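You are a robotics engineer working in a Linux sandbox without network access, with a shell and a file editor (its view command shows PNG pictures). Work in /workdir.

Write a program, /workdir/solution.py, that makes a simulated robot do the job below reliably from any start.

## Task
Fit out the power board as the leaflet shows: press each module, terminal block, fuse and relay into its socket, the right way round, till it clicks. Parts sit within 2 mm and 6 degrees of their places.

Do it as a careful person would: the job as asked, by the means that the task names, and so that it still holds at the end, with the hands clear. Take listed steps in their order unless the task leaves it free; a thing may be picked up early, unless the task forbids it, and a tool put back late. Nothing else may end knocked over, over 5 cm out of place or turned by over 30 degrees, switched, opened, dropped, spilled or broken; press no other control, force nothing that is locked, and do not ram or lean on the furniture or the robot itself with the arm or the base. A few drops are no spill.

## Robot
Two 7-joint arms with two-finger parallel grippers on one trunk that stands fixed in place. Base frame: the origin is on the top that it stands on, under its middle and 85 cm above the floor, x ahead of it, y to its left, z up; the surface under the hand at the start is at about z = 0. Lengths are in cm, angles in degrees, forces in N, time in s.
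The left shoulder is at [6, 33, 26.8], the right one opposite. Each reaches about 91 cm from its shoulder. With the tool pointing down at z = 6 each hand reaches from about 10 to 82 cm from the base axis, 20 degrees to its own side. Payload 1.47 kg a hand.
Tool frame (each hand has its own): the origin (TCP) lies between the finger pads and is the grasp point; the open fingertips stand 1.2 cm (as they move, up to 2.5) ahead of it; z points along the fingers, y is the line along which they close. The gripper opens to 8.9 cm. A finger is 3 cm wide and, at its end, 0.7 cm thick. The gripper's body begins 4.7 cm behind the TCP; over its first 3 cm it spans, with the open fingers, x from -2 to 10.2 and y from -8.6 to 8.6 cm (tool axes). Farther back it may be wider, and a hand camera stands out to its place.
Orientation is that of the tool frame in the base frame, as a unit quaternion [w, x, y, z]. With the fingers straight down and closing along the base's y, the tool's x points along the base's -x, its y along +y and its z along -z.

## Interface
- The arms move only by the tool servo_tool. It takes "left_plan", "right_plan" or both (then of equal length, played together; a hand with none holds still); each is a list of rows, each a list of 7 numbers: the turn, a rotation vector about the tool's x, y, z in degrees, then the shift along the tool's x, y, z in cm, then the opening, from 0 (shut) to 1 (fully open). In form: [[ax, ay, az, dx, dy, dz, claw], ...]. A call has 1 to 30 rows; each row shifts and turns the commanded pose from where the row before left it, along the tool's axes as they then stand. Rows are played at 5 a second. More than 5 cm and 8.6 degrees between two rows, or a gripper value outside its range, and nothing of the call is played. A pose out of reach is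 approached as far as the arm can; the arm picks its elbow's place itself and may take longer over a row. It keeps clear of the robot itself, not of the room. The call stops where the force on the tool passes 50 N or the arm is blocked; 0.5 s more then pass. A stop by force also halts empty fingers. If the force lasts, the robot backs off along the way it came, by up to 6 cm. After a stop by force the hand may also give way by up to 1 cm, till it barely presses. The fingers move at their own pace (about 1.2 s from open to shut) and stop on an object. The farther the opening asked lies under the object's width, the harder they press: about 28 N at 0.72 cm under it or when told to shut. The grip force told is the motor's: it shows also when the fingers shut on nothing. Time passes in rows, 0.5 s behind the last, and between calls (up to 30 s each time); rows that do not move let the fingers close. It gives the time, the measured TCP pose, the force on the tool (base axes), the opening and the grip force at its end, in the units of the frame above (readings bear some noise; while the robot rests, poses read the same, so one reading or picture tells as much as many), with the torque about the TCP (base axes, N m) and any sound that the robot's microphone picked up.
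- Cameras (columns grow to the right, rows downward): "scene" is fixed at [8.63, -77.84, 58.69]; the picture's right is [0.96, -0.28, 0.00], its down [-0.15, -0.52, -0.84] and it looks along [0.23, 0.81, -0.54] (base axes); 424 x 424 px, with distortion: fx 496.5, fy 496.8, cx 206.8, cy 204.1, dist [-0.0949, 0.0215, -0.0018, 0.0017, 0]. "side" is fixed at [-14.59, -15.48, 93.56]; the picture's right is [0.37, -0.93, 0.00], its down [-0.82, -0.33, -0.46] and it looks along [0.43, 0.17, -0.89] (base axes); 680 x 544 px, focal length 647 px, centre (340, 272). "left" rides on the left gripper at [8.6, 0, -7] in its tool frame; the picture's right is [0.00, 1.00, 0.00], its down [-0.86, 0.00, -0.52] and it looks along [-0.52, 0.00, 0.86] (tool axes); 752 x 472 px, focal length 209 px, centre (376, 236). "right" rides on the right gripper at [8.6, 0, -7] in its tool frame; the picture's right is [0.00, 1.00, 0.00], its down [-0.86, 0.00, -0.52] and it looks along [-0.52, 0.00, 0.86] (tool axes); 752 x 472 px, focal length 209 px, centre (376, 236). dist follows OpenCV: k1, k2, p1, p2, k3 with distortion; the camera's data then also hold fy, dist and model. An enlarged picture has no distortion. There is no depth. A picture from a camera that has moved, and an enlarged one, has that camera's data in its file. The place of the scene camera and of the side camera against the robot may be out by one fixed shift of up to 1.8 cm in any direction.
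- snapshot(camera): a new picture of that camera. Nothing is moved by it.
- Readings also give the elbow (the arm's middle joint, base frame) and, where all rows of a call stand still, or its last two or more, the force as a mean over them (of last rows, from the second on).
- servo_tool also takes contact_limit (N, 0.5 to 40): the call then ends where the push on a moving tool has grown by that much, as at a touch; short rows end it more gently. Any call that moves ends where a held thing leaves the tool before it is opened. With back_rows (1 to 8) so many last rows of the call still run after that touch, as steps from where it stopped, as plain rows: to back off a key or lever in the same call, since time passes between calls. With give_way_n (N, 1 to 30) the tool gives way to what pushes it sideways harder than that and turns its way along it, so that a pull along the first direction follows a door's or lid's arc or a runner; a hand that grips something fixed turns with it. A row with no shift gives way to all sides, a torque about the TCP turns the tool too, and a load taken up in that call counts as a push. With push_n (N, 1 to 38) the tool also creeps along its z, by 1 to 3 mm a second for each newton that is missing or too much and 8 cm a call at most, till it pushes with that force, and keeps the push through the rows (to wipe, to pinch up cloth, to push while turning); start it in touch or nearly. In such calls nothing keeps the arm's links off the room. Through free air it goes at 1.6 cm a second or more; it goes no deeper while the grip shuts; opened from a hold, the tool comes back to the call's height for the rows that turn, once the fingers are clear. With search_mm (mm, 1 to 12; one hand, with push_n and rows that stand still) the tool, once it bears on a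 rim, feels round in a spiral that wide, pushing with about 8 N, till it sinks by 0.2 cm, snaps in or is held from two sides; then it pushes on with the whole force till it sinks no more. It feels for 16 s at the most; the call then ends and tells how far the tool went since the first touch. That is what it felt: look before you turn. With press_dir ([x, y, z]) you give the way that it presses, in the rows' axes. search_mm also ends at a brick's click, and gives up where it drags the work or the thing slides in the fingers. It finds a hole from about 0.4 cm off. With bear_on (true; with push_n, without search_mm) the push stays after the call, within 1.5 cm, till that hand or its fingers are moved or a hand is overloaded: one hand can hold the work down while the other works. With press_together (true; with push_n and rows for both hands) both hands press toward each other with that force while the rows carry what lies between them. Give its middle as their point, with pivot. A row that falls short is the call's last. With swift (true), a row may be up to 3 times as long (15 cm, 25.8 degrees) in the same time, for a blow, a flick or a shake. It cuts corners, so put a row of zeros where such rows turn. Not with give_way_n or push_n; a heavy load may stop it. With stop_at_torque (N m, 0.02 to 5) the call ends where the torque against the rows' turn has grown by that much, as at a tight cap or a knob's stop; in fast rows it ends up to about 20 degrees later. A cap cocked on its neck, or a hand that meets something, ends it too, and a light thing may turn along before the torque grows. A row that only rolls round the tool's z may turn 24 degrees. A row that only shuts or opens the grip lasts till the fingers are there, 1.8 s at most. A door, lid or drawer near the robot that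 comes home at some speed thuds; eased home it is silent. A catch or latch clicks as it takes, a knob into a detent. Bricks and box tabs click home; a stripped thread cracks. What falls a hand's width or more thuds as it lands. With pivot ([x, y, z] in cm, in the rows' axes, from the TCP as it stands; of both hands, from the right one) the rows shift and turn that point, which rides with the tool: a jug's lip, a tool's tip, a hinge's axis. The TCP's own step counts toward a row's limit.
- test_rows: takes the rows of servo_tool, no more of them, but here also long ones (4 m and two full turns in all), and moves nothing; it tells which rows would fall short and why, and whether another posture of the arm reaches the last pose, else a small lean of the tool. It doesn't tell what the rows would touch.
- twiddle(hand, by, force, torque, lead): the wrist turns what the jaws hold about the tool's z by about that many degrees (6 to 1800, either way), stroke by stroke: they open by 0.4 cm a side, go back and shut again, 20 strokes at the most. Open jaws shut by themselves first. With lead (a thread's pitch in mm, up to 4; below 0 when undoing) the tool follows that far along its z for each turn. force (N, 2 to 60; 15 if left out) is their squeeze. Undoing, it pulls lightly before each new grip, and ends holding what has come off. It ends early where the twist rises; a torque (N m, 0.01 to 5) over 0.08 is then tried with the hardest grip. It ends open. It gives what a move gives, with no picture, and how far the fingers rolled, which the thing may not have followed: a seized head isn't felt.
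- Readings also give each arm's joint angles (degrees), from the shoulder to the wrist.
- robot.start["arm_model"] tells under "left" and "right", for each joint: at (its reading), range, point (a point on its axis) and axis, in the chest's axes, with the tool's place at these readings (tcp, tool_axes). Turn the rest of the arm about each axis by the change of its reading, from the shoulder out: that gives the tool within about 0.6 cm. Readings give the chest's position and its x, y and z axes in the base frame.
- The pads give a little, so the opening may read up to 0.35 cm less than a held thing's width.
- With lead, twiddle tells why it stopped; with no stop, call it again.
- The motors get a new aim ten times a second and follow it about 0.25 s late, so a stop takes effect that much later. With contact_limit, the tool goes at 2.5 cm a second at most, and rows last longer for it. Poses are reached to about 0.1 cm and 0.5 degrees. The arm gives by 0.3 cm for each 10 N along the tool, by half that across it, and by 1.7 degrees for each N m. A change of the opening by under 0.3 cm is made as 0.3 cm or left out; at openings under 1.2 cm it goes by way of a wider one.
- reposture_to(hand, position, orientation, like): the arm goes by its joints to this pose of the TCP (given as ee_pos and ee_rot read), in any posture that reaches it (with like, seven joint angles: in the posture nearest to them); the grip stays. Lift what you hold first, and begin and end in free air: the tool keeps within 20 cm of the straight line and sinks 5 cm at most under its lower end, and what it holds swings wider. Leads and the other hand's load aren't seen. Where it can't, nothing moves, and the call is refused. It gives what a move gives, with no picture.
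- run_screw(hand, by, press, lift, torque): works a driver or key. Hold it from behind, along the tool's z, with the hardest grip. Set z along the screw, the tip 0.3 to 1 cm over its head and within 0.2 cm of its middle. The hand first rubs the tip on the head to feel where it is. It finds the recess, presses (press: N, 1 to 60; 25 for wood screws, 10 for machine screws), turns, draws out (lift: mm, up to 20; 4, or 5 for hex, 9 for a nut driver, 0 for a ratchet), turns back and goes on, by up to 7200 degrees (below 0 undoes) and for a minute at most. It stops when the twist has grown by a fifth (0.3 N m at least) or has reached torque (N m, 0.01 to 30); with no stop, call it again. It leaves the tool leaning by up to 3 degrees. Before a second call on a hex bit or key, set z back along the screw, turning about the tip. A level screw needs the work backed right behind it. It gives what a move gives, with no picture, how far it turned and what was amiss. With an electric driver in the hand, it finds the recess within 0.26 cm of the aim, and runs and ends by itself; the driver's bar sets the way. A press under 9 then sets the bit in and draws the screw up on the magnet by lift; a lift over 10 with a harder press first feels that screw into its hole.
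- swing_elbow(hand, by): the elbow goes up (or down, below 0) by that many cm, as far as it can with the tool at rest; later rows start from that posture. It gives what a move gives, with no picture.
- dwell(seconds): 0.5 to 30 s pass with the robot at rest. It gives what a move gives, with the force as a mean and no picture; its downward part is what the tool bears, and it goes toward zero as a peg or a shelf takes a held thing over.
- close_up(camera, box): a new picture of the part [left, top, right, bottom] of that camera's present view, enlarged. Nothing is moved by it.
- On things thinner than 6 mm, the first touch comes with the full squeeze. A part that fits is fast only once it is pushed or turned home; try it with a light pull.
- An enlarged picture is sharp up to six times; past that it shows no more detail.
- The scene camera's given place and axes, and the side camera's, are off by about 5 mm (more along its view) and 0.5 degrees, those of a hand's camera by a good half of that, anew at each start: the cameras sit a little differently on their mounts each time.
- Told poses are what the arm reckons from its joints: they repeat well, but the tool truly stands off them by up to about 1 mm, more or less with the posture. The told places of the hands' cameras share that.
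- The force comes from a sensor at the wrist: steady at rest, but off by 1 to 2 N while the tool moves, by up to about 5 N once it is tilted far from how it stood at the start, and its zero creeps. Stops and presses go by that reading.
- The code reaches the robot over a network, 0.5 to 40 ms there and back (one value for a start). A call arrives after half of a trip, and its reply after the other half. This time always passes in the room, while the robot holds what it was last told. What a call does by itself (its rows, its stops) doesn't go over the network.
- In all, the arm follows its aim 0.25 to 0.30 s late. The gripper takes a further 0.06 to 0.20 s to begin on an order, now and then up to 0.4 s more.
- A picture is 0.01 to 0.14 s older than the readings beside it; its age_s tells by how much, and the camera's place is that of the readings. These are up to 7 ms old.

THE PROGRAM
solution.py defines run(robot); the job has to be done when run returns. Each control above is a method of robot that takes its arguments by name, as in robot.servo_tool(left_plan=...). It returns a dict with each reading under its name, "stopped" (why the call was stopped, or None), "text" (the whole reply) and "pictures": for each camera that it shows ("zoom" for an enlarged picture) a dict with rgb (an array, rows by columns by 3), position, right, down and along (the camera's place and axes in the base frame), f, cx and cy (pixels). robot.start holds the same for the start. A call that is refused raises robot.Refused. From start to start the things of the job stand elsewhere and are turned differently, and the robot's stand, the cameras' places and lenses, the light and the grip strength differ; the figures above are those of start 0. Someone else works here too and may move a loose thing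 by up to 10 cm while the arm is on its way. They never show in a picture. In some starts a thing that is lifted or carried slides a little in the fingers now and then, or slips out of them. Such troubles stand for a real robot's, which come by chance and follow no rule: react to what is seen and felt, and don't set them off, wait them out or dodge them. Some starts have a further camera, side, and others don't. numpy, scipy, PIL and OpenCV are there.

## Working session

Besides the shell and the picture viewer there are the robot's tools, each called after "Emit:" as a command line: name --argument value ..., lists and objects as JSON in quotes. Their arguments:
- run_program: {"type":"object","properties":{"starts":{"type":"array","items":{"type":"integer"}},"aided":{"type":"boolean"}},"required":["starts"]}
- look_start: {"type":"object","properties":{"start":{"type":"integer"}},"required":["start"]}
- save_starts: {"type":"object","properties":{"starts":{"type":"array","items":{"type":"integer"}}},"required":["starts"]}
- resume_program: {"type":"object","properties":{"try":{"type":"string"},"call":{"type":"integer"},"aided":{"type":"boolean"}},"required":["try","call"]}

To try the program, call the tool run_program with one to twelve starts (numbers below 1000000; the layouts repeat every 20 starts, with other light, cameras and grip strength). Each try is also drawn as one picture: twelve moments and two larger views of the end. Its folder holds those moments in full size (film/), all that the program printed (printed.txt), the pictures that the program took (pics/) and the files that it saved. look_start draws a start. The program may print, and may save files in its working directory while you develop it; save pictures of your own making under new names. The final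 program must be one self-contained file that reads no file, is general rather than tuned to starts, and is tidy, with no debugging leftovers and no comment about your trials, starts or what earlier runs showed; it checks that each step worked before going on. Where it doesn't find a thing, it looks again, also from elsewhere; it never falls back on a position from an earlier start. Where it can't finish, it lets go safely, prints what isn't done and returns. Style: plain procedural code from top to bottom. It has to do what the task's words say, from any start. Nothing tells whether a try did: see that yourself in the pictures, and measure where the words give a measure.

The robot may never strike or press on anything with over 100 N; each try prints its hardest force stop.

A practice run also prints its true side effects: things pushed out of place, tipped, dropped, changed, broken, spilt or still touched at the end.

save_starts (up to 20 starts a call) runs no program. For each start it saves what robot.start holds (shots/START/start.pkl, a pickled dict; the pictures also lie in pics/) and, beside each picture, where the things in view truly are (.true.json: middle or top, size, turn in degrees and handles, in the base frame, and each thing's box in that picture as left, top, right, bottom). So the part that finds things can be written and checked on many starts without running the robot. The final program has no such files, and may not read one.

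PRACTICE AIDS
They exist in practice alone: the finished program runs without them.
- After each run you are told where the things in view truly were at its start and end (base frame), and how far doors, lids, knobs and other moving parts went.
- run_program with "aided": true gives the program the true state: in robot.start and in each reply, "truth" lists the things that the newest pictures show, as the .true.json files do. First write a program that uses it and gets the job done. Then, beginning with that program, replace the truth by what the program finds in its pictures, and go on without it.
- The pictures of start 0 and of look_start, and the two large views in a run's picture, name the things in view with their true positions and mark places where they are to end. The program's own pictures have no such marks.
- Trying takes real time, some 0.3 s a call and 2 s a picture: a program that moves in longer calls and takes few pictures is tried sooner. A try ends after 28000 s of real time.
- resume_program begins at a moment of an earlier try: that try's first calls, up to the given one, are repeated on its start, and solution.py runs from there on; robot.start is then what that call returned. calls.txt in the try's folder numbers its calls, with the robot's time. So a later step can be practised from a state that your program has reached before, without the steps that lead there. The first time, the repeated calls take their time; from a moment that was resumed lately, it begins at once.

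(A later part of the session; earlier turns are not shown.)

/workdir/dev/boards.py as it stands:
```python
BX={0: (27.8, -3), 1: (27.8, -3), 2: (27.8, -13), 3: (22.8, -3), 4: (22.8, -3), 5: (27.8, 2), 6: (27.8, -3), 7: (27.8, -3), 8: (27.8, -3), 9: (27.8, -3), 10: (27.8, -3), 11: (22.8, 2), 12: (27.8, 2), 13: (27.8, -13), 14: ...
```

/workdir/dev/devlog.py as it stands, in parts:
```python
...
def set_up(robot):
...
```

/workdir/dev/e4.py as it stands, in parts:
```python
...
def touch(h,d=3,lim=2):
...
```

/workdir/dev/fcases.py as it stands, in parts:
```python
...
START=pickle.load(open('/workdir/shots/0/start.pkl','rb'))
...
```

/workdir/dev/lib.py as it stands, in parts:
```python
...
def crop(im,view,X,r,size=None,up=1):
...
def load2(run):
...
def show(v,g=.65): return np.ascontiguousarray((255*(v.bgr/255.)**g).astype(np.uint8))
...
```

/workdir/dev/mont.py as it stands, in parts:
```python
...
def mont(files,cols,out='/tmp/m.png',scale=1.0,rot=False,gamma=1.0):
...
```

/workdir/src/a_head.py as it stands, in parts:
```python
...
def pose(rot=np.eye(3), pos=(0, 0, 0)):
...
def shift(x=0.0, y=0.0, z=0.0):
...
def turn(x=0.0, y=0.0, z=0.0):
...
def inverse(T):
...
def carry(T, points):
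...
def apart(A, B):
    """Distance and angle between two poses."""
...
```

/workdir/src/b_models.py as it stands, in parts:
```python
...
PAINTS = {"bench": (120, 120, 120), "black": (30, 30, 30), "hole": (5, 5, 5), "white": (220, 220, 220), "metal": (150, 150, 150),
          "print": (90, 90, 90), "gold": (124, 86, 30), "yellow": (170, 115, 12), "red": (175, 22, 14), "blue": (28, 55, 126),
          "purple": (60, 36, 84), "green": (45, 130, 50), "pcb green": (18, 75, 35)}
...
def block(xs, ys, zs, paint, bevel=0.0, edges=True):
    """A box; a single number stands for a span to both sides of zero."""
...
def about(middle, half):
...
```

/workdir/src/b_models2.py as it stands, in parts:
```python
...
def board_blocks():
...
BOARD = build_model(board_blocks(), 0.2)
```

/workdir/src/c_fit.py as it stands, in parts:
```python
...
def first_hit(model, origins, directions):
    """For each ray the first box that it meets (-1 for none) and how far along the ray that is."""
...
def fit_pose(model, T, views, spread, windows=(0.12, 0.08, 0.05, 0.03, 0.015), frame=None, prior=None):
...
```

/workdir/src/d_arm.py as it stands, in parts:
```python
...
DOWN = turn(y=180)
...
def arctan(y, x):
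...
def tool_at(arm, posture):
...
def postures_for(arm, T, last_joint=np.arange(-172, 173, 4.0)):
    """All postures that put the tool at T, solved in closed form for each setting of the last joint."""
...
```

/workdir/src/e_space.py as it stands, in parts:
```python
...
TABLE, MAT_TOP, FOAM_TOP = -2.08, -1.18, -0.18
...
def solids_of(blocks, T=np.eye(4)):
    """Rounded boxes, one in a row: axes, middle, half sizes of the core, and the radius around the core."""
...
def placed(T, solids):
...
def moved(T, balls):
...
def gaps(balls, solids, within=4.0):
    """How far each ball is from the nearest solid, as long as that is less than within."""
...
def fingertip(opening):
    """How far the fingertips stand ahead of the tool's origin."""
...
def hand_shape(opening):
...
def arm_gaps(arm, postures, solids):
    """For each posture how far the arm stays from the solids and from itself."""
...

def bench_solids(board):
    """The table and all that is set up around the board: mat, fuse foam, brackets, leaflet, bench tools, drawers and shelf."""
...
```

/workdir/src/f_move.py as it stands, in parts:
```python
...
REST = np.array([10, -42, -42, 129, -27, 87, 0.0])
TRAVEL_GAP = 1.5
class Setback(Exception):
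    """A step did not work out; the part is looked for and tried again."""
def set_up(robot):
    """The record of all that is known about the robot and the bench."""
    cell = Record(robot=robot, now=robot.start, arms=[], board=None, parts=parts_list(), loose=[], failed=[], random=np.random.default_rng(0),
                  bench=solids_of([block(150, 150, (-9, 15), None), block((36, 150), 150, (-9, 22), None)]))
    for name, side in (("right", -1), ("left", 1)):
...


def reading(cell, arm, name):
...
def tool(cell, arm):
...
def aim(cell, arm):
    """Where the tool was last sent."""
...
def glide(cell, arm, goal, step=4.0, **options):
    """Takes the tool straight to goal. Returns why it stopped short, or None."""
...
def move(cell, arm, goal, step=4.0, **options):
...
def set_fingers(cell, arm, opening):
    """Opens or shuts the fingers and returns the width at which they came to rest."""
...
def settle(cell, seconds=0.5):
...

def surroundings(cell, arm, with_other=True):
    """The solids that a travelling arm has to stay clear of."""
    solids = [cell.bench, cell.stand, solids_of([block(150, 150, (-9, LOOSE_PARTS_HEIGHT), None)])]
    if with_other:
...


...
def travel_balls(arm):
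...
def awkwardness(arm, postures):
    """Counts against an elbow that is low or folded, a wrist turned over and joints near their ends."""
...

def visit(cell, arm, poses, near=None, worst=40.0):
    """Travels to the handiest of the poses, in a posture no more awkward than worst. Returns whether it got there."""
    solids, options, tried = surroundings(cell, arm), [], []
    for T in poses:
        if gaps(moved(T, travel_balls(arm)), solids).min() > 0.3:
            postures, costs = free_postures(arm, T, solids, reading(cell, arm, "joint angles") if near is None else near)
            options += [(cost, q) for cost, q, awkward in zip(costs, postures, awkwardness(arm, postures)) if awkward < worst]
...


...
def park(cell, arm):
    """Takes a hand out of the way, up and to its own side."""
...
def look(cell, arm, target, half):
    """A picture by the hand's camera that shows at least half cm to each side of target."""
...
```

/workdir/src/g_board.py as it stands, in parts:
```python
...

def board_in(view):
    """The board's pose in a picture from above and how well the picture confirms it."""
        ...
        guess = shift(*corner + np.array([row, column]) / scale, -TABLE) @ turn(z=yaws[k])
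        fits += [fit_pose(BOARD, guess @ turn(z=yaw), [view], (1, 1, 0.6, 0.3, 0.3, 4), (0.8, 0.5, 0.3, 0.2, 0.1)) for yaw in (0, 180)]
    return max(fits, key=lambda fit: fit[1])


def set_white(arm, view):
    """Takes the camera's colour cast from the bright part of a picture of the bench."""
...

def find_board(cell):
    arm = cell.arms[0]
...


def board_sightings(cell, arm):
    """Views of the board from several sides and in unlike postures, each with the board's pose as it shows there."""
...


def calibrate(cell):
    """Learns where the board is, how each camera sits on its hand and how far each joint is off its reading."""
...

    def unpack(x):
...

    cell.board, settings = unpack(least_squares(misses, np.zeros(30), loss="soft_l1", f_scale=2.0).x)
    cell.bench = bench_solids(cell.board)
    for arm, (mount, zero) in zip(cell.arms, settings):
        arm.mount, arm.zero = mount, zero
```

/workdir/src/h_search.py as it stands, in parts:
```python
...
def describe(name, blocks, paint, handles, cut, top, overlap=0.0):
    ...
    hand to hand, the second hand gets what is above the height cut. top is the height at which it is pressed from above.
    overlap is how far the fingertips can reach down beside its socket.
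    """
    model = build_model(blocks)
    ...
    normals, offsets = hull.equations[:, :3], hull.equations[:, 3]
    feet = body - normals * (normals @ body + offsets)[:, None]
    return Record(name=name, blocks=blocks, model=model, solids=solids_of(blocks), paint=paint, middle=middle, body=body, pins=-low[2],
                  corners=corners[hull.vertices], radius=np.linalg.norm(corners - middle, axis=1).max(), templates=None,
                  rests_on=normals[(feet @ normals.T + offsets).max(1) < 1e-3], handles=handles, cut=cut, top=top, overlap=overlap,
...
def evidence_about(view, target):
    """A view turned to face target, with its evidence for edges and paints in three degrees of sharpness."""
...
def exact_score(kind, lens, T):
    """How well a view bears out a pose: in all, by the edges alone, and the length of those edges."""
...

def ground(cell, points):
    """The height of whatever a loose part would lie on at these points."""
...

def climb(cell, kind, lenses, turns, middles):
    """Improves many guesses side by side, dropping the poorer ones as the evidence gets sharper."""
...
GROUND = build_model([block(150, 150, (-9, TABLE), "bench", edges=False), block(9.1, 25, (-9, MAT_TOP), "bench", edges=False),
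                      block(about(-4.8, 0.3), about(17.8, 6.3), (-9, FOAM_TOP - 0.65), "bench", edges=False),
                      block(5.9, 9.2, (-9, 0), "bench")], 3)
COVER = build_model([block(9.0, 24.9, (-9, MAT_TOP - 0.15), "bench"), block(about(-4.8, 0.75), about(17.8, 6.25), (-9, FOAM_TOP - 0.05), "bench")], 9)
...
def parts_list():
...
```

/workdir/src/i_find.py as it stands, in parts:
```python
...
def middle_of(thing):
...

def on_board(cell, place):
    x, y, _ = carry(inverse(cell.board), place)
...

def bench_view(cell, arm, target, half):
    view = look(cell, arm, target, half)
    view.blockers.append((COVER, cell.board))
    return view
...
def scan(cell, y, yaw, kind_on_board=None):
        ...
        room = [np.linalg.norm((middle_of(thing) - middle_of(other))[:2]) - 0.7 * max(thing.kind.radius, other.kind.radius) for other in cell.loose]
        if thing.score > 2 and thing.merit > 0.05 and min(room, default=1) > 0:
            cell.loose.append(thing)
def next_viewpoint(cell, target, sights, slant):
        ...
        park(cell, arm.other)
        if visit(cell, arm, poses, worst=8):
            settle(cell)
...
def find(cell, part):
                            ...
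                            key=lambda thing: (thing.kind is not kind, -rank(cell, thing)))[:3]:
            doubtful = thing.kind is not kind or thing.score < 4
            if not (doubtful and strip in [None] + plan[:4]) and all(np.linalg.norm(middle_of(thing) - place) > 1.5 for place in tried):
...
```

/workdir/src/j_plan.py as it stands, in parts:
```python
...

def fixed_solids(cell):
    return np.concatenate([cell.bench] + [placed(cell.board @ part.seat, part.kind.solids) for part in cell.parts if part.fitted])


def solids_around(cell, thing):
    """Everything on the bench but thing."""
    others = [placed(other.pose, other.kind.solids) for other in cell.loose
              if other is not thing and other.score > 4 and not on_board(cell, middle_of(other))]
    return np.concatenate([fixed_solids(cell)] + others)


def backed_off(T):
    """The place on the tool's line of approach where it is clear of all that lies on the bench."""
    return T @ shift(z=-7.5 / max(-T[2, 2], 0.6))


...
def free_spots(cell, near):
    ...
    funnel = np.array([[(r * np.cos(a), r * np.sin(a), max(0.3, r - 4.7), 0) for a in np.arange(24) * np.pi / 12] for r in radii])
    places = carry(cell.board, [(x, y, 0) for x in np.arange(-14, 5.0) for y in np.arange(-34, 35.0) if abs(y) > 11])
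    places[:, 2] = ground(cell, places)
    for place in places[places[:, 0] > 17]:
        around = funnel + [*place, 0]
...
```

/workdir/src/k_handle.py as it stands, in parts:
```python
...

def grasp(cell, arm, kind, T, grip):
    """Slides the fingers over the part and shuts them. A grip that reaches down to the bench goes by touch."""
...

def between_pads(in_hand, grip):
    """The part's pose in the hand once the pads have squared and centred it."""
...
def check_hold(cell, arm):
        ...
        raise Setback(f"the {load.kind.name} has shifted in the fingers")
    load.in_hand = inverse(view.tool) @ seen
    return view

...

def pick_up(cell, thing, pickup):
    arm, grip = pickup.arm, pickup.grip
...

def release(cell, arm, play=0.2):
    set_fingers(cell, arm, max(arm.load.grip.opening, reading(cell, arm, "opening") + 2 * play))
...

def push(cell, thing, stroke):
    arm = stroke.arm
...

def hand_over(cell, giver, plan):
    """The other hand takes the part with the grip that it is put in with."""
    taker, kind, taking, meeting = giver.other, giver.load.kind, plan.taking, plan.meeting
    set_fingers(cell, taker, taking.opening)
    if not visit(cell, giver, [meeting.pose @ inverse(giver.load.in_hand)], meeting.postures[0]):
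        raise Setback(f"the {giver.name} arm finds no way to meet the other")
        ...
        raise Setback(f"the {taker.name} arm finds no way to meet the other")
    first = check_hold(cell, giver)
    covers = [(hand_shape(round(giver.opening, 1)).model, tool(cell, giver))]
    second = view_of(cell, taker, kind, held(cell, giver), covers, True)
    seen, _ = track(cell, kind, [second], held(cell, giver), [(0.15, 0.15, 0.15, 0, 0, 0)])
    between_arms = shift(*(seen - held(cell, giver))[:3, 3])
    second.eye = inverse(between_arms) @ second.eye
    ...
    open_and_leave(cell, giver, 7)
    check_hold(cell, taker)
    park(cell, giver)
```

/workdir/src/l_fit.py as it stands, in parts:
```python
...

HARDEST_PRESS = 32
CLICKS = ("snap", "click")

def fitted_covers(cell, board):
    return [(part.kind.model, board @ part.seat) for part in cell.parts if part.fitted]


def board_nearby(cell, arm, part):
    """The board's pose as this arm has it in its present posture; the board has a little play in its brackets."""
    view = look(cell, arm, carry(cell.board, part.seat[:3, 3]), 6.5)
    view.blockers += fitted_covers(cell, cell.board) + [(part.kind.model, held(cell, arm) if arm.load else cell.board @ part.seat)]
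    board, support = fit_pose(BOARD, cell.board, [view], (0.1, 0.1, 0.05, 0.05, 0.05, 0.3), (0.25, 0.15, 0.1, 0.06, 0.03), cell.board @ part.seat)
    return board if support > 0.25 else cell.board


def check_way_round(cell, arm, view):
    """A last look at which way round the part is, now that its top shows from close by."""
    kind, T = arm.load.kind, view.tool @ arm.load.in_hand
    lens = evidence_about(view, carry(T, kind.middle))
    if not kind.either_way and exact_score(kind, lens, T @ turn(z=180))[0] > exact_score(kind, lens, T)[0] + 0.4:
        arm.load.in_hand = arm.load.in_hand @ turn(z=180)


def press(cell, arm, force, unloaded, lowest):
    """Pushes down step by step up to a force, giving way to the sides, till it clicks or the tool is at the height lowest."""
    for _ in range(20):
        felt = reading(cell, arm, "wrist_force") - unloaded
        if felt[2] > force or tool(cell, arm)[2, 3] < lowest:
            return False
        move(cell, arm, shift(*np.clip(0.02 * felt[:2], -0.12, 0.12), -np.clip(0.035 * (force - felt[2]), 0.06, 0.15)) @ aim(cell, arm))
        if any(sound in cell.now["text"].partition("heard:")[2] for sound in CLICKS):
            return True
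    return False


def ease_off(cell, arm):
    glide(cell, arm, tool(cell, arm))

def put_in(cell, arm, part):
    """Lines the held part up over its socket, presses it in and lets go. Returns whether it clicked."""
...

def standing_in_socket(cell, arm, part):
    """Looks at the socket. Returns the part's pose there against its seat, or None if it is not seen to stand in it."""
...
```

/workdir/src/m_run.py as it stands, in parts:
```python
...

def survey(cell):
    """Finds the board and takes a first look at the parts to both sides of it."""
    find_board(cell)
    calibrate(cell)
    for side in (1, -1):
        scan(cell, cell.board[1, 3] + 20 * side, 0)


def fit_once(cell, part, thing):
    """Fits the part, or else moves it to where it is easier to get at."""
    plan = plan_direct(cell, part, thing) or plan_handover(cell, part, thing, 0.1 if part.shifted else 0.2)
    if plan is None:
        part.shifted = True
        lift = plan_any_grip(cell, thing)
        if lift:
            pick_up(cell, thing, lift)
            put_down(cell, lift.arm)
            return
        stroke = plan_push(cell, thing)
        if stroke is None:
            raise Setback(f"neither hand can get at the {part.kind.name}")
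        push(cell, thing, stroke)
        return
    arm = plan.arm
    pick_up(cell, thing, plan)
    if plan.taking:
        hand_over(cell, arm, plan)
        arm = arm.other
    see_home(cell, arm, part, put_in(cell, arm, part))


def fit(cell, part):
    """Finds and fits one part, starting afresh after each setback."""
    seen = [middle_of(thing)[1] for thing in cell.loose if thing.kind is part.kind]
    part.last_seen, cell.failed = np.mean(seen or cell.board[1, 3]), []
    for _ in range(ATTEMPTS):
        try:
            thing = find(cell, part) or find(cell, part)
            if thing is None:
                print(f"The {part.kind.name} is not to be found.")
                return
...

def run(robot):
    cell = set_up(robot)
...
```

```bash
cd /workdir && python3 - <<'E'
import re
def sub(f,a,b,n=1):
    s=open('src/'+f).read(); assert s.count(a)>=1,(f,a); 
    if n: assert s.count(a)==n,(f,a,s.count(a))
    open('src/'+f,'w').write(s.replace(a,b))
def cut(f,start,end,new):
    s=open('src/'+f).read(); i=s.index(start); j=s.index(end,i) if end else len(s)
    open('src/'+f,'w').write(s[:i]+new+s[j:])

cut('e_space.py','def bench_solids(board):',None,'''def bench_solids(site, board):
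    """The table and what is set up on it about the site (mat, fuse foam, leaflet, bench tools, drawers, shelf), and the board in its brackets."""
    blocks = [block(150, 150, (TABLE - 9, TABLE), None), block(9.1, 25, (TABLE - 9, MAT_TOP), None),
              block(about(-4.8, 0.8), about(17.8, 6.3), (TABLE, FOAM_TOP), None),
              block((-7, 4.5), (36, 42), (TABLE, 2.2), None), block((-1.4, 3.6), (36.4, 42), (0, 4.1), None),
              block((-7, 4.5), (42, 51), (TABLE, 5), None), block((-15, 50), (51, 100), (TABLE, 12), None),
              block((29, 70), 150, (TABLE, 120), None), block((19, 70), (35, 150), (TABLE, 120), None)]
    leaflet = solids_of([block((0, 15), (-21.5, 23.5), (0, 30.2), None)], site @ shift(10.3, 0, TABLE) @ turn(y=26))
    mounted = [block(6.0, 9.3, (TABLE, 0), None), block((-5.0, -3.6), (-7.4, -5.0), (0, 1.2), None)]
    mounted += [block((x * 4.8, x * 6.5), (y * 8.1, y * 9.8), (TABLE, 0.4), None) for x in (1, -1) for y in (1, -1)]
    mounted += [b for b in board_blocks() if b.high[2] - b.low[2] > 0.5]
    return np.concatenate([solids_of(blocks, site), leaflet, solids_of(mounted, board)])
''')

sub('f_move.py','arms=[], board=None, parts=parts_list(), loose=[], failed=[], random=np.random.default_rng(0),\n                  bench=','arms=[], site=None, board=None, board_lost=True, parts=parts_list(), loose=[], failed=[],\n                  random=np.random.default_rng(0), bench=')
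sub('f_move.py','''def surroundings(cell, arm, with_other=True):
    """The solids that a travelling arm has to stay clear of."""
    solids = [cell.bench, cell.stand,''','''def fixed_solids(cell):
    return np.concatenate([cell.bench] + [placed(cell.board @ part.seat, part.kind.solids) for part in cell.parts if part.fitted])


def surroundings(cell, arm, with_other=True):
    """The solids that a travelling arm has to stay clear of."""
    solids = [fixed_solids(cell), cell.stand,''')
cut('j_plan.py','def fixed_solids(cell):','def solids_around','')
sub('f_move.py','''def visit(cell, arm, poses, near=None, worst=40.0):
    """Travels to the handiest of the poses, in a posture no more awkward than worst. Returns whether it got there."""''','''def visit(cell, arm, poses, near=None, worst=40.0, gap=0.3):
    """Travels to the handiest of the poses that leave the hand this gap, in a posture no more awkward than worst. Returns whether it got there."""''')
sub('f_move.py','solids).min() > 0.3:\n            postures, costs','solids).min() > gap:\n            postures, costs')
sub('i_find.py','if visit(cell, arm, poses, worst=8):','if visit(cell, arm, poses, worst=8, gap=TRAVEL_GAP):')

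cut('g_board.py','def find_board(cell):','def board_sightings','''def fitted_covers(cell, board):
    return [(part.kind.model, board @ part.seat) for part in cell.parts if part.fitted]


def place_board(cell, board, site):
    """Notes where the board is. The site is where it stood at first, and with it all else on the bench."""
    cell.board, cell.site, cell.bench, cell.board_lost = board, site, bench_solids(site, board), False


def find_board(cell):
    """Looks for the board from above, at the start or after it has been moved."""
    arm = cell.arms[0]
    park(cell, arm.other)
    for x, y in ((28, -6), (28, 8), (26, -20), (34, 0), (20, -8)):
        if visit(cell, arm, [shift(x, y, 28) @ DOWN]):
            settle(cell)
            view = look(cell, arm, (x, y, 0), 24)
            set_white(arm, view)
            board, support = board_in(cell, view)
            if support > 0.42 and cell.site is None:
                return place_board(cell, board, board)
            if support > 0.42:
                view = look(cell, arm, board[:3, 3], 11)
                level = shift(*board[:2, 3], cell.site[2, 3]) @ turn(z=arctan(board[1, 0], board[0, 0]))
                view.blockers += fitted_covers(cell, level)
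                return place_board(cell, fit_pose(BOARD, level, [view], (0.5, 0.5, 0, 0, 0, 2), (0.5, 0.3, 0.2, 0.1, 0.05))[0], cell.site)
    raise Setback("the power board is not to be seen")


''')
sub('g_board.py','def board_in(view):','def board_in(cell, view):')
sub('g_board.py','''        fits += [fit_pose(BOARD, guess @ turn(z=yaw), [view], (1, 1, 0.6, 0.3, 0.3, 4), (0.8, 0.5, 0.3, 0.2, 0.1)) for yaw in (0, 180)]
''','''        for T in (guess, guess @ turn(z=180)):
            covered = Record(**{**vars(view), "blockers": view.blockers + fitted_covers(cell, T)})
            fits.append(fit_pose(BOARD, T, [covered], (1, 1, 0.6, 0.3, 0.3, 4), (0.8, 0.5, 0.3, 0.2, 0.1)))
''')
sub('g_board.py','''    cell.board, settings = unpack(least_squares(misses, np.zeros(30), loss="soft_l1", f_scale=2.0).x)
    cell.bench = bench_solids(cell.board)
''','''    board, settings = unpack(least_squares(misses, np.zeros(30), loss="soft_l1", f_scale=2.0).x)
    place_board(cell, board, board)
''')
cut('l_fit.py','def fitted_covers','def board_nearby','')

cut('h_search.py','def ground(cell, points):','def climb','''def on_board(cell, points, margin=0.3):
    return (abs(carry(inverse(cell.board), points)[..., :2]) < np.add((5.9, 9.2), margin)).all(-1)


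def ground(cell, points):
    """The height of whatever a loose part would lie on at these points."""
    above = carry(inverse(cell.site), points * [1, 1, 0] + [0, 0, 20])
    height = 20 - first_hit(GROUND, above, np.broadcast_to([0, 0, -1.0], above.shape))[1]
    return np.where(on_board(cell, points, 0), cell.board[2, 3], height)


''')
sub('h_search.py','''(-9, FOAM_TOP - 0.65), "bench", edges=False),
                      block(5.9, 9.2, (-9, 0), "bench")], 3)''','''(-9, FOAM_TOP - 0.65), "bench")], 3)''')
cut('i_find.py','def on_board(cell, place):','def bench_view','')
sub('i_find.py','(COVER, cell.board)','(COVER, cell.site)')
sub('j_plan.py','places = carry(cell.board, [(x, y, 0) for x in np.arange(-14, 5.0) for y in np.arange(-34, 35.0) if abs(y) > 11])\n    places[:, 2] = ground(cell, places)\n    for place in places[places[:, 0] > 17]:','places = carry(cell.site, [(x, y, 0) for x in np.arange(-14, 5.0) for y in np.arange(-34, 35.0)])\n    places[:, 2] = ground(cell, places)\n    for place in places[(places[:, 0] > 17) & ~on_board(cell, places, 2)]:')
E
grep -n "cell.board" src/*.py | cut -c1-170; grep -n "bench_solids\|cell.board=" dev/*.py | cut -c1-150
```

```text
src/f_move.py:92:    return np.concatenate([cell.bench] + [placed(cell.board @ part.seat, part.kind.solids) for part in cell.parts if part.fitted])
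src/g_board.py:60:    cell.board, cell.site, cell.bench, cell.board_lost = board, site, bench_solids(site, board), False
src/g_board.py:86:    middle, sightings = cell.board[:3, 3], []
src/g_board.py:96:            board, support = fit_pose(BOARD, cell.board, [view], (1, 1, 1, 2, 2, 2), (0.8, 0.6, 0.5, 0.4, 0.3, 0.2, 0.12, 0.06, 0.03))
src/g_board.py:107:    level = shift(*cell.board[:3, 3]) @ turn(z=arctan(cell.board[1, 0], cell.board[0, 0]))
src/h_search.py:143:    return (abs(carry(inverse(cell.board), points)[..., :2]) < np.add((5.9, 9.2), margin)).all(-1)
src/h_search.py:150:    return np.where(on_board(cell, points, 0), cell.board[2, 3], height)
src/i_find.py:15:    for model, T in [(BOARD, cell.board)] + [(part.kind.model, cell.board @ part.seat) for part in cell.parts if part.fitted]:
src/i_find.py:70:    for x in (10, cell.board[0, 3] + 2):
src/i_find.py:138:    kind, middle = part.kind, cell.board[1, 3]
src/j_plan.py:91:    return [cell.board @ part.seat @ turn(z=yaw) for yaw in ((0, 180) if part.kind.either_way else (0,))]
src/j_plan.py:100:    return placed(inverse(cell.board @ part.seat @ shift(z=part.kind.overlap - 0.1)), fixed_solids(cell))
src/l_fit.py:11:    view = look(cell, arm, carry(cell.board, part.seat[:3, 3]), 6.5)
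src/l_fit.py:12:    view.blockers += fitted_covers(cell, cell.board) + [(part.kind.model, held(cell, arm) if arm.load else cell.board @ part.seat)]
src/l_fit.py:13:    board, support = fit_pose(BOARD, cell.board, [view], (0.1, 0.1, 0.05, 0.05, 0.05, 0.3), (0.25, 0.15, 0.1, 0.06, 0.03), cell.board @ part.seat)
src/l_fit.py:14:    return board if support > 0.25 else cell.board
src/l_fit.py:49:    on_board_as = inverse(cell.board) @ min(seats, key=lambda seat: apart(seat, held(cell, arm))[1])
src/l_fit.py:52:        move(cell, arm, shift(z=kind.pins + 1.2) @ cell.board @ on_board_as @ inverse(load.in_hand), 1.5, contact_limit=8)
src/l_fit.py:84:    kind, seat = part.kind, cell.board @ part.seat
src/l_fit.py:93:    home = board_nearby(cell, arm, part) @ inverse(cell.board) @ min(homes, key=lambda T: apart(T, tool(cell, arm))[1])
src/m_run.py:44:        scan(cell, cell.board[1, 3] + 20 * side, 0)
src/m_run.py:73:    part.last_seen, cell.failed = np.mean(seen or cell.board[1, 3]), []
src/m_run.py:96:            cell.board = None
src/m_run.py:99:        if cell.board is not None and not part.fitted:
dev/fcases.py:15:    cell=set_up(Record(start=START)); cell.board=shift(*BX[k],2.08); cell.bench=bench_solids(cell.board); me=None
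dev/lib.py:41:    cell=set_up(Record(start=pickle.load(open('/workdir/shots/0/start.pkl','rb')))); cell.board=V[-1].board
dev/t_f2.py:7:        cell.board=l['board']; cell.bench=bench_solids(cell.board); raw=l['fits'][-1][1]; me.pose=at_rest(cell,me.kind,raw)
dev/t_plan.py:6:    cell=set_up(Record(start=pickle.load(open('/workdir/shots/0/start.pkl','rb')))); cell.board=pickle.load(open(f'/tmp/cal_009_start{
dev/t_sv.py:7:    cell=set_up(Record(start=pickle.load(open('/workdir/shots/0/start.pkl','rb')))); cell.board=V[-1].board; cell.bench=bench_solids(cel
```

```bash
cd /workdir && cat > dev/t_way.py <<'E'
# how clearly the taker's views tell the way round
import sys; exec(open('/workdir/dev/lib.py').read())
K={k.name:k for k in KINDS}
cell=Record(random=np.random.default_rng(0))
for run in sys.argv[1:]:
    V=load2(run)
    for v in V:
        if v.caller.startswith('hand_over') and v.fits:
            kind=K[v.fits[-1][0]]
            if kind.either_way: continue
            out=[]
            for w in V[v.number:v.number+3]:
                if not w.fits: continue
                T=w.fits[0][1]
                w.blockers+=[(hand_shape(round(w.other[1],1)).model,w.other[0])]; w.shadowless=True
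                lens=evidence_about(w,carry(T,kind.middle))
                sc=[exact_score(kind,lens,fit_pose(kind.model,T@turn(z=a),[w],(0.05,0.05,0.05,1,1,1),(0.06,0.03))[0])[0] for a in (0,90,180,270)]
                out.append(np.round(sc,1))
            print(run[-7:],v.number,kind.name[:14],*out)
E
export OMP_NUM_THREADS=1 OPENBLAS_NUM_THREADS=1; python3 dev/t_way.py 018_start41 018_start42 018_start43 018_start44 018_start45 018_start47 014_start12 014_start8 017_start8
```

```text
start41 64 small terminal [ 5.  -0.1  3.2 -0.2] [ 5.  -0.2  3.1 -0.2] [ 4.7 -0.3  2.6 -0.3]
start43 31 driver module [ 4.3 -1.6  2.3 -0.7] [ 5.  -1.7  2.9 -0.6] [ 2.8 -2.5  1.2 -1.3]
start43 59 small terminal [ 4.8 -0.4  3.1 -0.3] [ 4.8 -0.5  3.1 -0.4] [ 4.2 -0.6  2.5 -0.6]
start44 181 plug-in relay [11.6  7.3  6.8  8.9] [11.6  7.7  6.8  8.7] [11.7  5.9  5.   8. ]
start47 53 driver module [ 2.1 -2.2 -0.6 -1.9] [ 2.8 -2.1 -0.4 -1.8] [ 1.4 -2.3 -0.5 -2. ]
start47 278 plug-in relay [10.3  4.   3.7  5.2] [10.5  4.   3.7  5.1] [9.9 3.8 3.6 5.7]
start12 87 small terminal [5.8 0.2 3.6 0.3] [5.6 0.2 3.6 0.1] [ 6.4 -0.5  3.9 -0.4]Traceback (most recent call last):
  File "/workdir/dev/t_way.py", line 6, in <module>
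    V=load2(run)
  File "<string>", line 20, in load2
FileNotFoundError: [Errno 2] No such file or directory: '/workdir/runs/017_start8/log.pkl'
```

```bash
cd /workdir && cat > dev/ed.py <<'E'
def sub(f,a,b,n=1):
    s=open('/workdir/src/'+f).read(); assert s.count(a)>=1,(f,a)
    if n: assert s.count(a)==n,(f,a,s.count(a))
    open('/workdir/src/'+f,'w').write(s.replace(a,b))
def cut(f,start,end,new):
    s=open('/workdir/src/'+f).read(); i=s.index(start); j=s.index(end,i) if end else len(s)
    open('/workdir/src/'+f,'w').write(s[:i]+new+s[j:])
E
python3 - <<'E'
exec(open('/workdir/dev/ed.py').read())
cut('k_handle.py','def grasp(cell','def between_pads','''def slide_over(cell, arm, kind, T, grip):
    """Slides the open fingers over the part. A grip that reaches down to the bench goes by touch."""
    goal = T @ grip.pose
    tips = carry(goal, [(x, y * grip.opening / 2, fingertip(grip.width)) for x in (-1.6, 1.6) for y in (-1, 1)])
    height = (tips[:, 2] - ground(cell, tips)).min()
    by_touch = height < 0.35
    stopped = glide(cell, arm, goal @ shift(z=min(height - 0.3, 0)), 0.3, contact_limit=3)
    if by_touch and not stopped:
        glide(cell, arm, goal @ shift(z=max(height, 0) + 0.25), 0.05, contact_limit=2)
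    if carry(inverse(goal), tool(cell, arm)[:3, 3])[2] < min(height, 0) - 0.3:
        raise Setback(f"the fingers met something on their way to the {kind.name}")


def grasp(cell, arm, kind, T, grip):
    slide_over(cell, arm, kind, T, grip)
    if abs(set_fingers(cell, arm, grip.width - 0.75 if grip.width > 1.2 and grip.firmness < 0.6 else 0) - grip.width) > 0.25:
        set_fingers(cell, arm, grip.opening)
        raise Setback(f"the {kind.name} did not come squarely between the fingers")
    arm.load = Record(kind=kind, grip=grip, in_hand=between_pads(inverse(tool(cell, arm)) @ T, grip))


def pinch(cell, arm, kind, T, grip):
    """Closes the fingers bit by bit on a part that may turn between them."""
    slide_over(cell, arm, kind, T, grip)
    for under in (0.4, 0.8, 1.2):
        if set_fingers(cell, arm, grip.width - under) > 0.3 and reading(cell, arm, "gripper_force") > 10:
            arm.load = Record(kind=kind, grip=grip, in_hand=inverse(tool(cell, arm)) @ T)
            return
    set_fingers(cell, arm, grip.opening)
    raise Setback(f"the {kind.name} did not stay between the fingers")


''')
cut('k_handle.py','def pick_up(cell','def release','''def pick_up(cell, thing, pickup, take=grasp):
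    arm, grip = pickup.arm, pickup.grip
    approach(cell, arm, thing.pose @ grip.pose, grip.opening, pickup.posture)
    cell.loose = [other for other in cell.loose if other is not thing]
    take(cell, arm, thing.kind, close_in(cell, arm, thing.kind, thing.pose, grip), grip)
    lifted = shift(z=1.2) @ aim(cell, arm)
    move(cell, arm, lifted, 0.6)
    move(cell, arm, shift(z=-1.2) @ backed_off(lifted), 2.5)


''')
cut('k_handle.py','def push(cell','def hand_over','''def right_way_round(kind, view, T):
    """Whether a view of the part's top agrees with T better than with T turned about its upright."""
    lens = evidence_about(view, carry(T, kind.middle))
    scores = [exact_score(kind, lens, fit_pose(kind.model, T @ turn(z=yaw), [view], (0.05, 0.05, 0.05, 1, 1, 1), (0.06, 0.03))[0])[0]
              for yaw in (0, 90, 180, 270)]
    return kind.either_way or scores[0] > max(scores) - 0.3


''')
sub('k_handle.py','''    set_fingers(cell, taker, taking.opening)
''','''    check_hold(cell, giver)
    set_fingers(cell, taker, taking.opening)
''')
sub('k_handle.py','''    between_arms = shift''','''    as_it_seemed = right_way_round(kind, second, seen)
    between_arms = shift''')
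sub('k_handle.py','''    check_hold(cell, taker)
    park(cell, giver)
''','''    check_hold(cell, taker)
    park(cell, giver)
    if not as_it_seemed:
        raise Setback(f"the {kind.name} is not the way round that it seemed")
''')
sub('k_handle.py','''    load.in_hand = inverse(view.tool) @ seen
    return view''','''    load.in_hand = inverse(view.tool) @ seen
    return view''')

cut('l_fit.py','def check_way_round','def press(','')
sub('l_fit.py','HARDEST_PRESS = 32','TRIAL_PRESS, HARDEST_PRESS = 18, 32')
sub('l_fit.py','''    return board if support > 0.25 else cell.board
''','''    if support < 0.22:
        cell.board_lost = True
        raise Setback("the power board is not where it was")
    return board
''')
cut('l_fit.py','def put_in(cell','def standing_in_socket','''def try_socket(cell, arm, kind, seat, aside):
    """Sets the held part on its socket and presses, hard only once it begins to sink. Returns whether it clicked."""
    home = seat @ inverse(arm.load.in_hand) @ shift(x=aside)
    move(cell, arm, shift(z=kind.pins + 0.3) @ home, 0.5, contact_limit=4)
    unloaded = reading(cell, arm, "wrist_force")
    glide(cell, arm, shift(z=0.2) @ home, 0.1, contact_limit=3)
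    touched = tool(cell, arm)[2, 3]
    clicked = press(cell, arm, TRIAL_PRESS, unloaded, home[2, 3] - 0.3)
    if not clicked and tool(cell, arm)[2, 3] < max(touched - 0.15, home[2, 3] + kind.pins - 0.25):
        clicked = press(cell, arm, HARDEST_PRESS, unloaded, home[2, 3] - 0.3)
    glide(cell, arm, tool(cell, arm))
    return clicked


def put_in(cell, arm, part):
    """Lines the held part up over its socket, presses it in and lets go. Returns whether it clicked."""
    kind, load, seats = part.kind, arm.load, seats_of(cell, part)
    if not visit(cell, arm, [shift(z=6.5) @ seat @ inverse(load.in_hand) for seat in seats]):
        cell.failed += [(arm, seat @ inverse(load.in_hand)) for seat in seats]
        raise Setback(f"the {arm.name} arm finds no way to the {kind.name}'s socket")
    on_board_as = inverse(cell.board) @ min(seats, key=lambda seat: apart(seat, held(cell, arm))[1])
    check_hold(cell, arm)
    seat = board_nearby(cell, arm, part) @ on_board_as
    for aside in (0, -0.12, 0.12, 0, -0.24, 0.24):
        move(cell, arm, shift(z=kind.pins + 1.2) @ seat @ inverse(load.in_hand), 1.5, contact_limit=5)
        check_hold(cell, arm)
        seat = board_nearby(cell, arm, part) @ on_board_as
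        clicked = try_socket(cell, arm, kind, seat, aside)
        if not clicked:
            check_hold(cell, arm)
        if clicked or (inverse(seat) @ held(cell, arm))[2, 3] < kind.pins - 0.3:
            open_and_leave(cell, arm, 3)
            return clicked
    raise Setback(f"the {kind.name} does not enter its socket")


''')
cut('l_fit.py','def ease_off','def try_socket','')

cut('m_run.py','def survey(cell):','def run(robot)','''def survey(cell):
    """Finds the board and takes a first look at the parts to both sides of it."""
    cell.site = None
    for arm in cell.arms:
        T = tool(cell, arm)
        if T[2, 3] < arm.shoulder[2] + 3:
            glide(cell, arm, shift(z=arm.shoulder[2] + 3 - T[2, 3]) @ T)
    find_board(cell)
    calibrate(cell)
    for side in (1, -1):
        scan(cell, cell.board[1, 3] + 20 * side, 0)


def fit_once(cell, part, thing):
    """Fits the part, or else moves it to where it is easier to get at."""
    plan = plan_direct(cell, part, thing) or plan_handover(cell, part, thing, 0.1 if part.shifted else 0.2)
    if plan is None:
        plan, part.shifted = plan_pinch(cell, thing), True
        if plan is None:
            raise Setback(f"neither hand can get at the {part.kind.name}")
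        pick_up(cell, thing, plan, pinch)
        return put_down(cell, plan.arm)
    arm = plan.arm
    pick_up(cell, thing, plan)
    if plan.taking:
        hand_over(cell, arm, plan)
        arm = arm.other
    else:
        check_hold(cell, arm)
    see_home(cell, arm, part, put_in(cell, arm, part))


def fit(cell, part):
    """Finds and fits one part, starting afresh after each setback."""
    seen = [middle_of(thing)[1] for thing in cell.loose if thing.kind is part.kind]
    part.last_seen, cell.failed = np.mean(seen or cell.board[1, 3]), []
    for _ in range(ATTEMPTS):
        try:
            if cell.board_lost:
                find_board(cell)
            thing = find(cell, part) or find(cell, part)
            if thing is None:
                print(f"The {part.kind.name} is not to be found.")
                return
            fit_once(cell, part, thing)
        except Exception as setback:
            print(f"Setback with the {part.kind.name}: {setback}")
            recover(cell)
        if part.fitted:
            return


''')
E
sed -n '/^def run/,$p' src/m_run.py; sed -n '/^def see_home/,$p' src/l_fit.py
```

```text
def run(robot):
    cell = set_up(robot)
    for _ in range(3):
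        try:
            survey(cell)
            break
        except Exception as setback:
            print(f"Setback while looking over the bench: {setback}")
            cell.board = None
            recover(cell)
    for part in cell.parts * 2:
        if cell.board is not None and not part.fitted:
            fit(cell, part)
    for arm in cell.arms:
        try:
            park(cell, arm)
        except Setback as setback:
            print(setback)
    missing = [part.kind.name for part in cell.parts if not part.fitted]
    print("Not done: " + ", ".join(missing) if missing else "All parts are in their sockets.")
def see_home(cell, arm, part, clicked):
    """Makes sure that the part is home, and presses it once more if it did not click."""
    standing = standing_in_socket(cell, arm, part)
    if standing is not None and not clicked:
        clicked = press_from_above(cell, arm, part)
        standing = standing_in_socket(cell, arm, part)
    part.fitted = clicked or (standing is not None and standing[2, 3] < 0.12)
    move(cell, arm, shift(z=4.5) @ aim(cell, arm))
    if not part.fitted:
        raise Setback(f"the {part.kind.name} did not go home")
```

```bash
cd /workdir && python3 - <<'E'
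exec(open('/workdir/dev/ed.py').read())
cut('l_fit.py','def see_home',None,'''def see_home(cell, arm, part, clicked):
    """Makes sure that the part is home, and presses it once more if it did not click."""
    part.fitted = clicked
    if not clicked and standing_in_socket(cell, arm, part) is not None:
        part.fitted = press_from_above(cell, arm, part)
    if not part.fitted:
        standing = standing_in_socket(cell, arm, part)
        part.fitted = standing is not None and standing[2, 3] < 0.12
    move(cell, arm, shift(z=4.5) @ aim(cell, arm))
    if not part.fitted:
        raise Setback(f"the {part.kind.name} did not go home")
''')
E
cat > dev/t_sc.py <<'E'
# scan scores: real things against phantoms
import sys; exec(open('/workdir/dev/lib.py').read())
import pickle,re,collections
K={k.name:k for k in KINDS}
R=collections.defaultdict(list); P=collections.defaultdict(list)
for run in sys.argv[1:]:
    L=pickle.load(open(f'/workdir/runs/{run}/log.pkl','rb'))
    for m in re.finditer(r'pose_in (.*) \[(\d+)\] \[([^\]]*)\] tilt (\d+) score ([-\d.]+) merit ([-\d.]+)',open(f'/workdir/runs/{run}/dev.txt').read()):
        name,n,xyz,tilt,s,me=m.groups(); xyz=np.array(xyz.split(),float)
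        if int(n)>=len(L): continue
        th=L[int(n)]['truth']; th=th['things'] if isinstance(th,dict) else th
        d=min([np.linalg.norm(np.array(t['centre'][:2])-xyz[:2]) for t in th if t['name']==name],default=99)
        (R if d<1.3 else P)[name].append((float(s),float(me),xyz))
for n in K:
    r=np.array([x[:2] for x in R[n]]).reshape(-1,2); p=np.array([x[:2] for x in P[n]]).reshape(-1,2)
    print(n,'r%.2f'%K[n].radius,'REAL',len(r),np.percentile(r[:,0],[0,5,25,50]).round(1) if len(r) else '',np.percentile(r[:,1],[0,5,25,50]).round(2) if len(r) else '','PHANTOM',len(p),np.percentile(p[:,0],[50,75,95,100]).round(1) if len(p) else '',np.percentile(p[:,1],[50,75,95,100]).round(2) if len(p) else '')
E
python3 dev/t_sc.py 018_start41 018_start42 018_start43 018_start44 018_start45 018_start47 014_start12
```

```text
controller module r2.32 REAL 18 [ 9.  10.9 15.  15.8] [0.22 0.35 0.4  0.42] PHANTOM 8 [3.6 4.2 4.8 4.9] [0.18 0.19 0.21 0.22]
driver module r1.51 REAL 10 [3.4 3.4 3.5 4.2] [0.12 0.15 0.22 0.26] PHANTOM 0  
large terminal block r1.65 REAL 57 [3.3 4.7 5.6 6. ] [0.14 0.19 0.25 0.3 ] PHANTOM 6 [3.3 3.5 3.6 3.7] [0.18 0.19 0.28 0.31]
small terminal block r1.37 REAL 27 [3.1 3.2 3.7 4.2] [0.17 0.22 0.28 0.32] PHANTOM 54 [3.9 4.6 5.2 6. ] [0.22 0.26 0.32 0.36]
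red blade fuse r1.36 REAL 50 [3.  3.8 4.8 5.5] [0.2  0.22 0.28 0.3 ] PHANTOM 0  
blue blade fuse r1.36 REAL 22 [3.1 3.1 3.3 5.6] [0.28 0.29 0.32 0.34] PHANTOM 12 [3.3 3.5 3.7 3.8] [0.18 0.2  0.21 0.21]
yellow blade fuse r1.36 REAL 72 [4.3 5.1 5.6 6. ] [0.2  0.26 0.3  0.32] PHANTOM 2 [3.6 3.7 3.8 3.8] [0.46 0.47 0.48 0.48]
plug-in relay r2.66 REAL 89 [ 5.   9.6 11.5 12.5] [0.21 0.28 0.38 0.44] PHANTOM 200 [ 4.3  4.9  6.9 11.4] [0.13 0.19 0.24 0.42]
```

```bash
cd /workdir && export OMP_NUM_THREADS=1 OPENBLAS_NUM_THREADS=1; cat > dev/t_dr.py <<'E'
import sys; exec(open('/workdir/dev/lib.py').read()); sys.path.insert(0,'/workdir/dev'); from mont import mont
V=load2('018_start47'); ims=[]
for n in (70,72,75,77,80,81):
    v=V[n]; th=v.truth['things'] if isinstance(v.truth,dict) else v.truth
    t=[t for t in th if t['name']=='driver module']
    print(n,v.caller,v.f,[(x['centre'],x['tilt'],x['yaw']) for x in t],[(a,carry(T,DRIVER.middle).round(1)) for a,T,_ in v.fits if 'driver' in a])
    if t: ims.append(crop(show(v),v,t[0]['centre'],4.5,400))
mont(ims,3,scale=1)
E
python3 dev/t_dr.py
```

```text
70 scan<find<fit 587.9 [([31.2, -4.0, 2.8], 108, 90.0)] []
72 scan<find<fit 553.3 [([31.2, -4.0, 2.8], 108, 90.0)] [('driver module', array([24.1, 11.1,  1.8]))]
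75 scan<find<fit 797.6 [([31.2, -4.0, 2.8], 108, 90.0)] [('driver module', array([31.5, -3.9,  2.5])), ('driver module', array([24.1, 11.2,  1.9]))]
77 scan<find<fit 504.4 [([31.2, -4.0, 2.8], 108, 90.0)] [('driver module', array([31.3, -3.8,  2.8]))]
80 scan<find<fit 504.2 [([31.2, -4.0, 2.8], 108, 90.0)] [('driver module', array([23.8, 10.1,  2.1]))]
81 scan<find<fit 503.0 [([31.2, -4.0, 2.8], 108, 90.0)] [('driver module', array([23.9, 10.2,  1.7]))]
```

View /tmp/m.png

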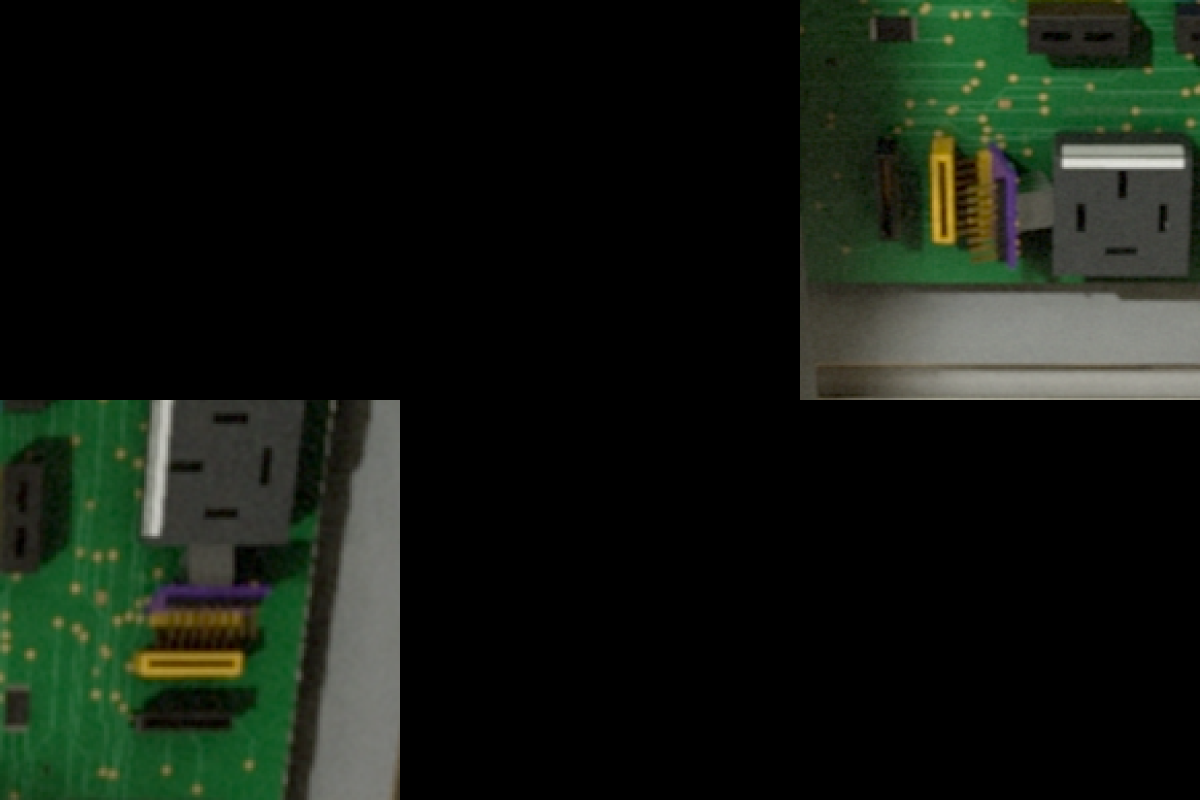

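```bash
cd /workdir && python3 - <<'E'
exec(open('/workdir/dev/ed.py').read())
sub('h_search.py','''    overlap is how far the fingertips can reach down beside its socket.
''','''    overlap is how far the fingertips can reach down beside its socket. A score of sure in one picture leaves little doubt.
''')
sub('h_search.py','''    feet = body -''','''    radius = np.linalg.norm(corners - middle, axis=1).max()
    feet = body -''')
sub('h_search.py','radius=np.linalg.norm(corners - middle, axis=1).max(), templates=None,','radius=radius, sure=max(3.0, 1.05 * radius ** 2), templates=None,')
sub('i_find.py','thing.score > 2 and thing.merit > 0.05 and','thing.score > thing.kind.sure / 4 and')
sub('i_find.py','thing.score < 4','thing.score < kind.sure')
cut('j_plan.py','def solids_around','def backed_off','''def solids_around(cell, thing):
    """Everything on the bench but thing. Of what looks like parts, only as many count as are still loose."""
    solids = [fixed_solids(cell)]
    for paint in PAINTS:
        likely = sorted((other for other in cell.loose if other.kind.paint == paint), key=lambda other: -rank(cell, other))
        solids += [placed(other.pose, other.kind.solids) for other in likely[:sum(wanted(cell, kind) for kind in KINDS if kind.paint == paint)]
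                   if other is not thing and rank(cell, other) > 0.7 * other.kind.sure]
    return np.concatenate(solids)


''')
E
grep -n -B6 -A3 "finds no way" runs/018_start42/dev.txt | cut -c1-230 | head -60
```

```text
135-#128 t163.7 swing<travel<visit r  [ 36.68 -44.14  13.02] q [  50  -34  -67  145  -34   64 -121]  
136-#129 t165.0 swing<travel<visit r  [ 39.16 -48.52   9.57] q [  71  -34  -93  134  -35   65 -148]  
137-   pose_in driver module [32, 33] [ 33.46 -33.46   2.03] tilt 1 score 14.2 merit 0.38 lead 6.1
138-PLAN plan_direct left ax1 w0.90/2.1 f0.84 tip [0.   0.   0.41] z [ 0.  0. -1.] cost -19.6 1.2s
139-#132 t171.3 swing<travel<park r  [ 27.53 -57.97  30.44] q [  7 -40 -40 129 -26  86  -2]  
140-#133 t172.9 set_fingers<approach<pick_up l  [27.56 57.87 30.4 ] F [ 0.4  0.2 -0.1] w 2.12 g 0.1  
141:SETBACK __init__<approach<pick_up the left arm finds no way to the part
142-#134 t176.3 swing<travel<visit r  [ 43.24 -45.93   9.72] q [  16    2  -40  138   18   48 -128]  
143-   route right 2 0.0s
144-#137 t179.1 swing<travel<visit r  [ 36.38 -38.82  16.21] q [  7 -27 -17 153 -11  55 -84]  
145-#138 t180.6 swing<travel<visit r  [ 34.33 -31.65  13.02] q [ 14 -24  -6 157 -12  54 -44]  
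146-   pose_in driver module [34, 35] [ 33.43 -33.42   2.07] tilt 0 score 16.0 merit 0.38 lead 8.0
147-PLAN plan_direct left ax1 w0.90/2.1 f0.84 tip [0.   0.   0.41] z [ 0.  0. -1.] cost -19.1 1.2s
148-#141 t184.9 swing<travel<park r  [ 27.52 -58.05  30.4 ] q [  8 -41 -41 129 -26  86  -2]  
149-#142 t185.6 set_fingers<approach<pick_up l  [27.53 57.97 30.4 ] F [ 0.4  0.1 -0.2] w 2.12 g 0.1  
150:SETBACK __init__<approach<pick_up the left arm finds no way to the part
151-#143 t189.0 swing<travel<visit r  [ 43.27 -45.89   9.77] q [  15    2  -40  138   19   48 -128]  
152-   route right 2 0.0s
153-#146 t192.2 swing<travel<visit r  [ 33.   -35.16  16.82] q [ 19 -22 -17 147 -13  72 -61]  
```

```bash
cd /workdir && export OMP_NUM_THREADS=1 OPENBLAS_NUM_THREADS=1; sed -i 's/cell.board=shift(\*BX\[k\],2.08); cell.bench=bench_solids(cell.board)/B=shift(*BX[k],2.08); place_board(cell,B,B)/' dev/fcases.py; cd dev; cat > t_way2.py <<'E'
from fcases import *
cell=set_up(Record(start=START)); B=shift(*BX[2],2.08); place_board(cell,B,B)
V=load2('018_start42'); T=V[33].fits[-1][1]
thing=Record(kind=DRIVER,pose=at_rest(cell,DRIVER,T),score=9); cell.loose=[thing]; cell.parts[0].fitted=True
p=plan_direct(cell,cell.parts[1],thing); arm=p.arm; print(arm.name,p.posture,p.cost)
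G=backed_off(thing.pose@p.grip.pose)
cell.now=dict(cell.now); 
for a in cell.arms:
    R=tool_at(a,REST); x,y,z,w=Rotation.from_matrix(R[:3,:3]).as_quat(); cell.now[a.name+'_joint angles']=REST; cell.now[a.name+'_ee_pos']=R[:3,3]; cell.now[a.name+'_ee_rot']=[w,x,y,z]
arm.opening=2.1
S=surroundings(cell,arm); print(gaps(moved(G,travel_balls(arm)),S).min())
Q=postures_for(arm,G); print(len(Q),arm_gaps(arm,Q,S).round(1),awkwardness(arm,Q).round(1))
Q=postures_for(arm,thing.pose@p.grip.pose); print(len(Q),arm_gaps(arm,Q,S).round(1),awkwardness(arm,Q).round(1))
E
python3 t_way2.py
```

```text
left [ 66.041  69.872   4.421  37.637  -4.35   72.593 -16.   ] -19.588547350664093
4.0Traceback (most recent call last):
  File "/workdir/dev/t_way2.py", line 12, in <module>
    Q=postures_for(arm,G); print(len(Q),arm_gaps(arm,Q,S).round(1),awkwardness(arm,Q).round(1))
                                        ~~~~~~~~^^^^^^^^^
  File "/workdir/src/e_space.py", line 114, in arm_gaps
    return np.minimum(gaps(balls[:, (LINKS > 0) & (LINKS < 6)], solids).min(1), own.min(1))
                      ~~~~^^^^^^^^^^^^^^^^^^^^^^^^^^^^^^^^^^^^^^^^^^^^^
  File "/workdir/src/e_space.py", line 46, in gaps
    middle = (flat[:, :3].min(0) + flat[:, :3].max(0)) / 2
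              ~~~~~~~~~~~~~~~^^^
    return umr_minimum(a, axis, None, out, keepdims, initial, where)
ValueError: zero-size array to reduction operation minimum which has no identity
```

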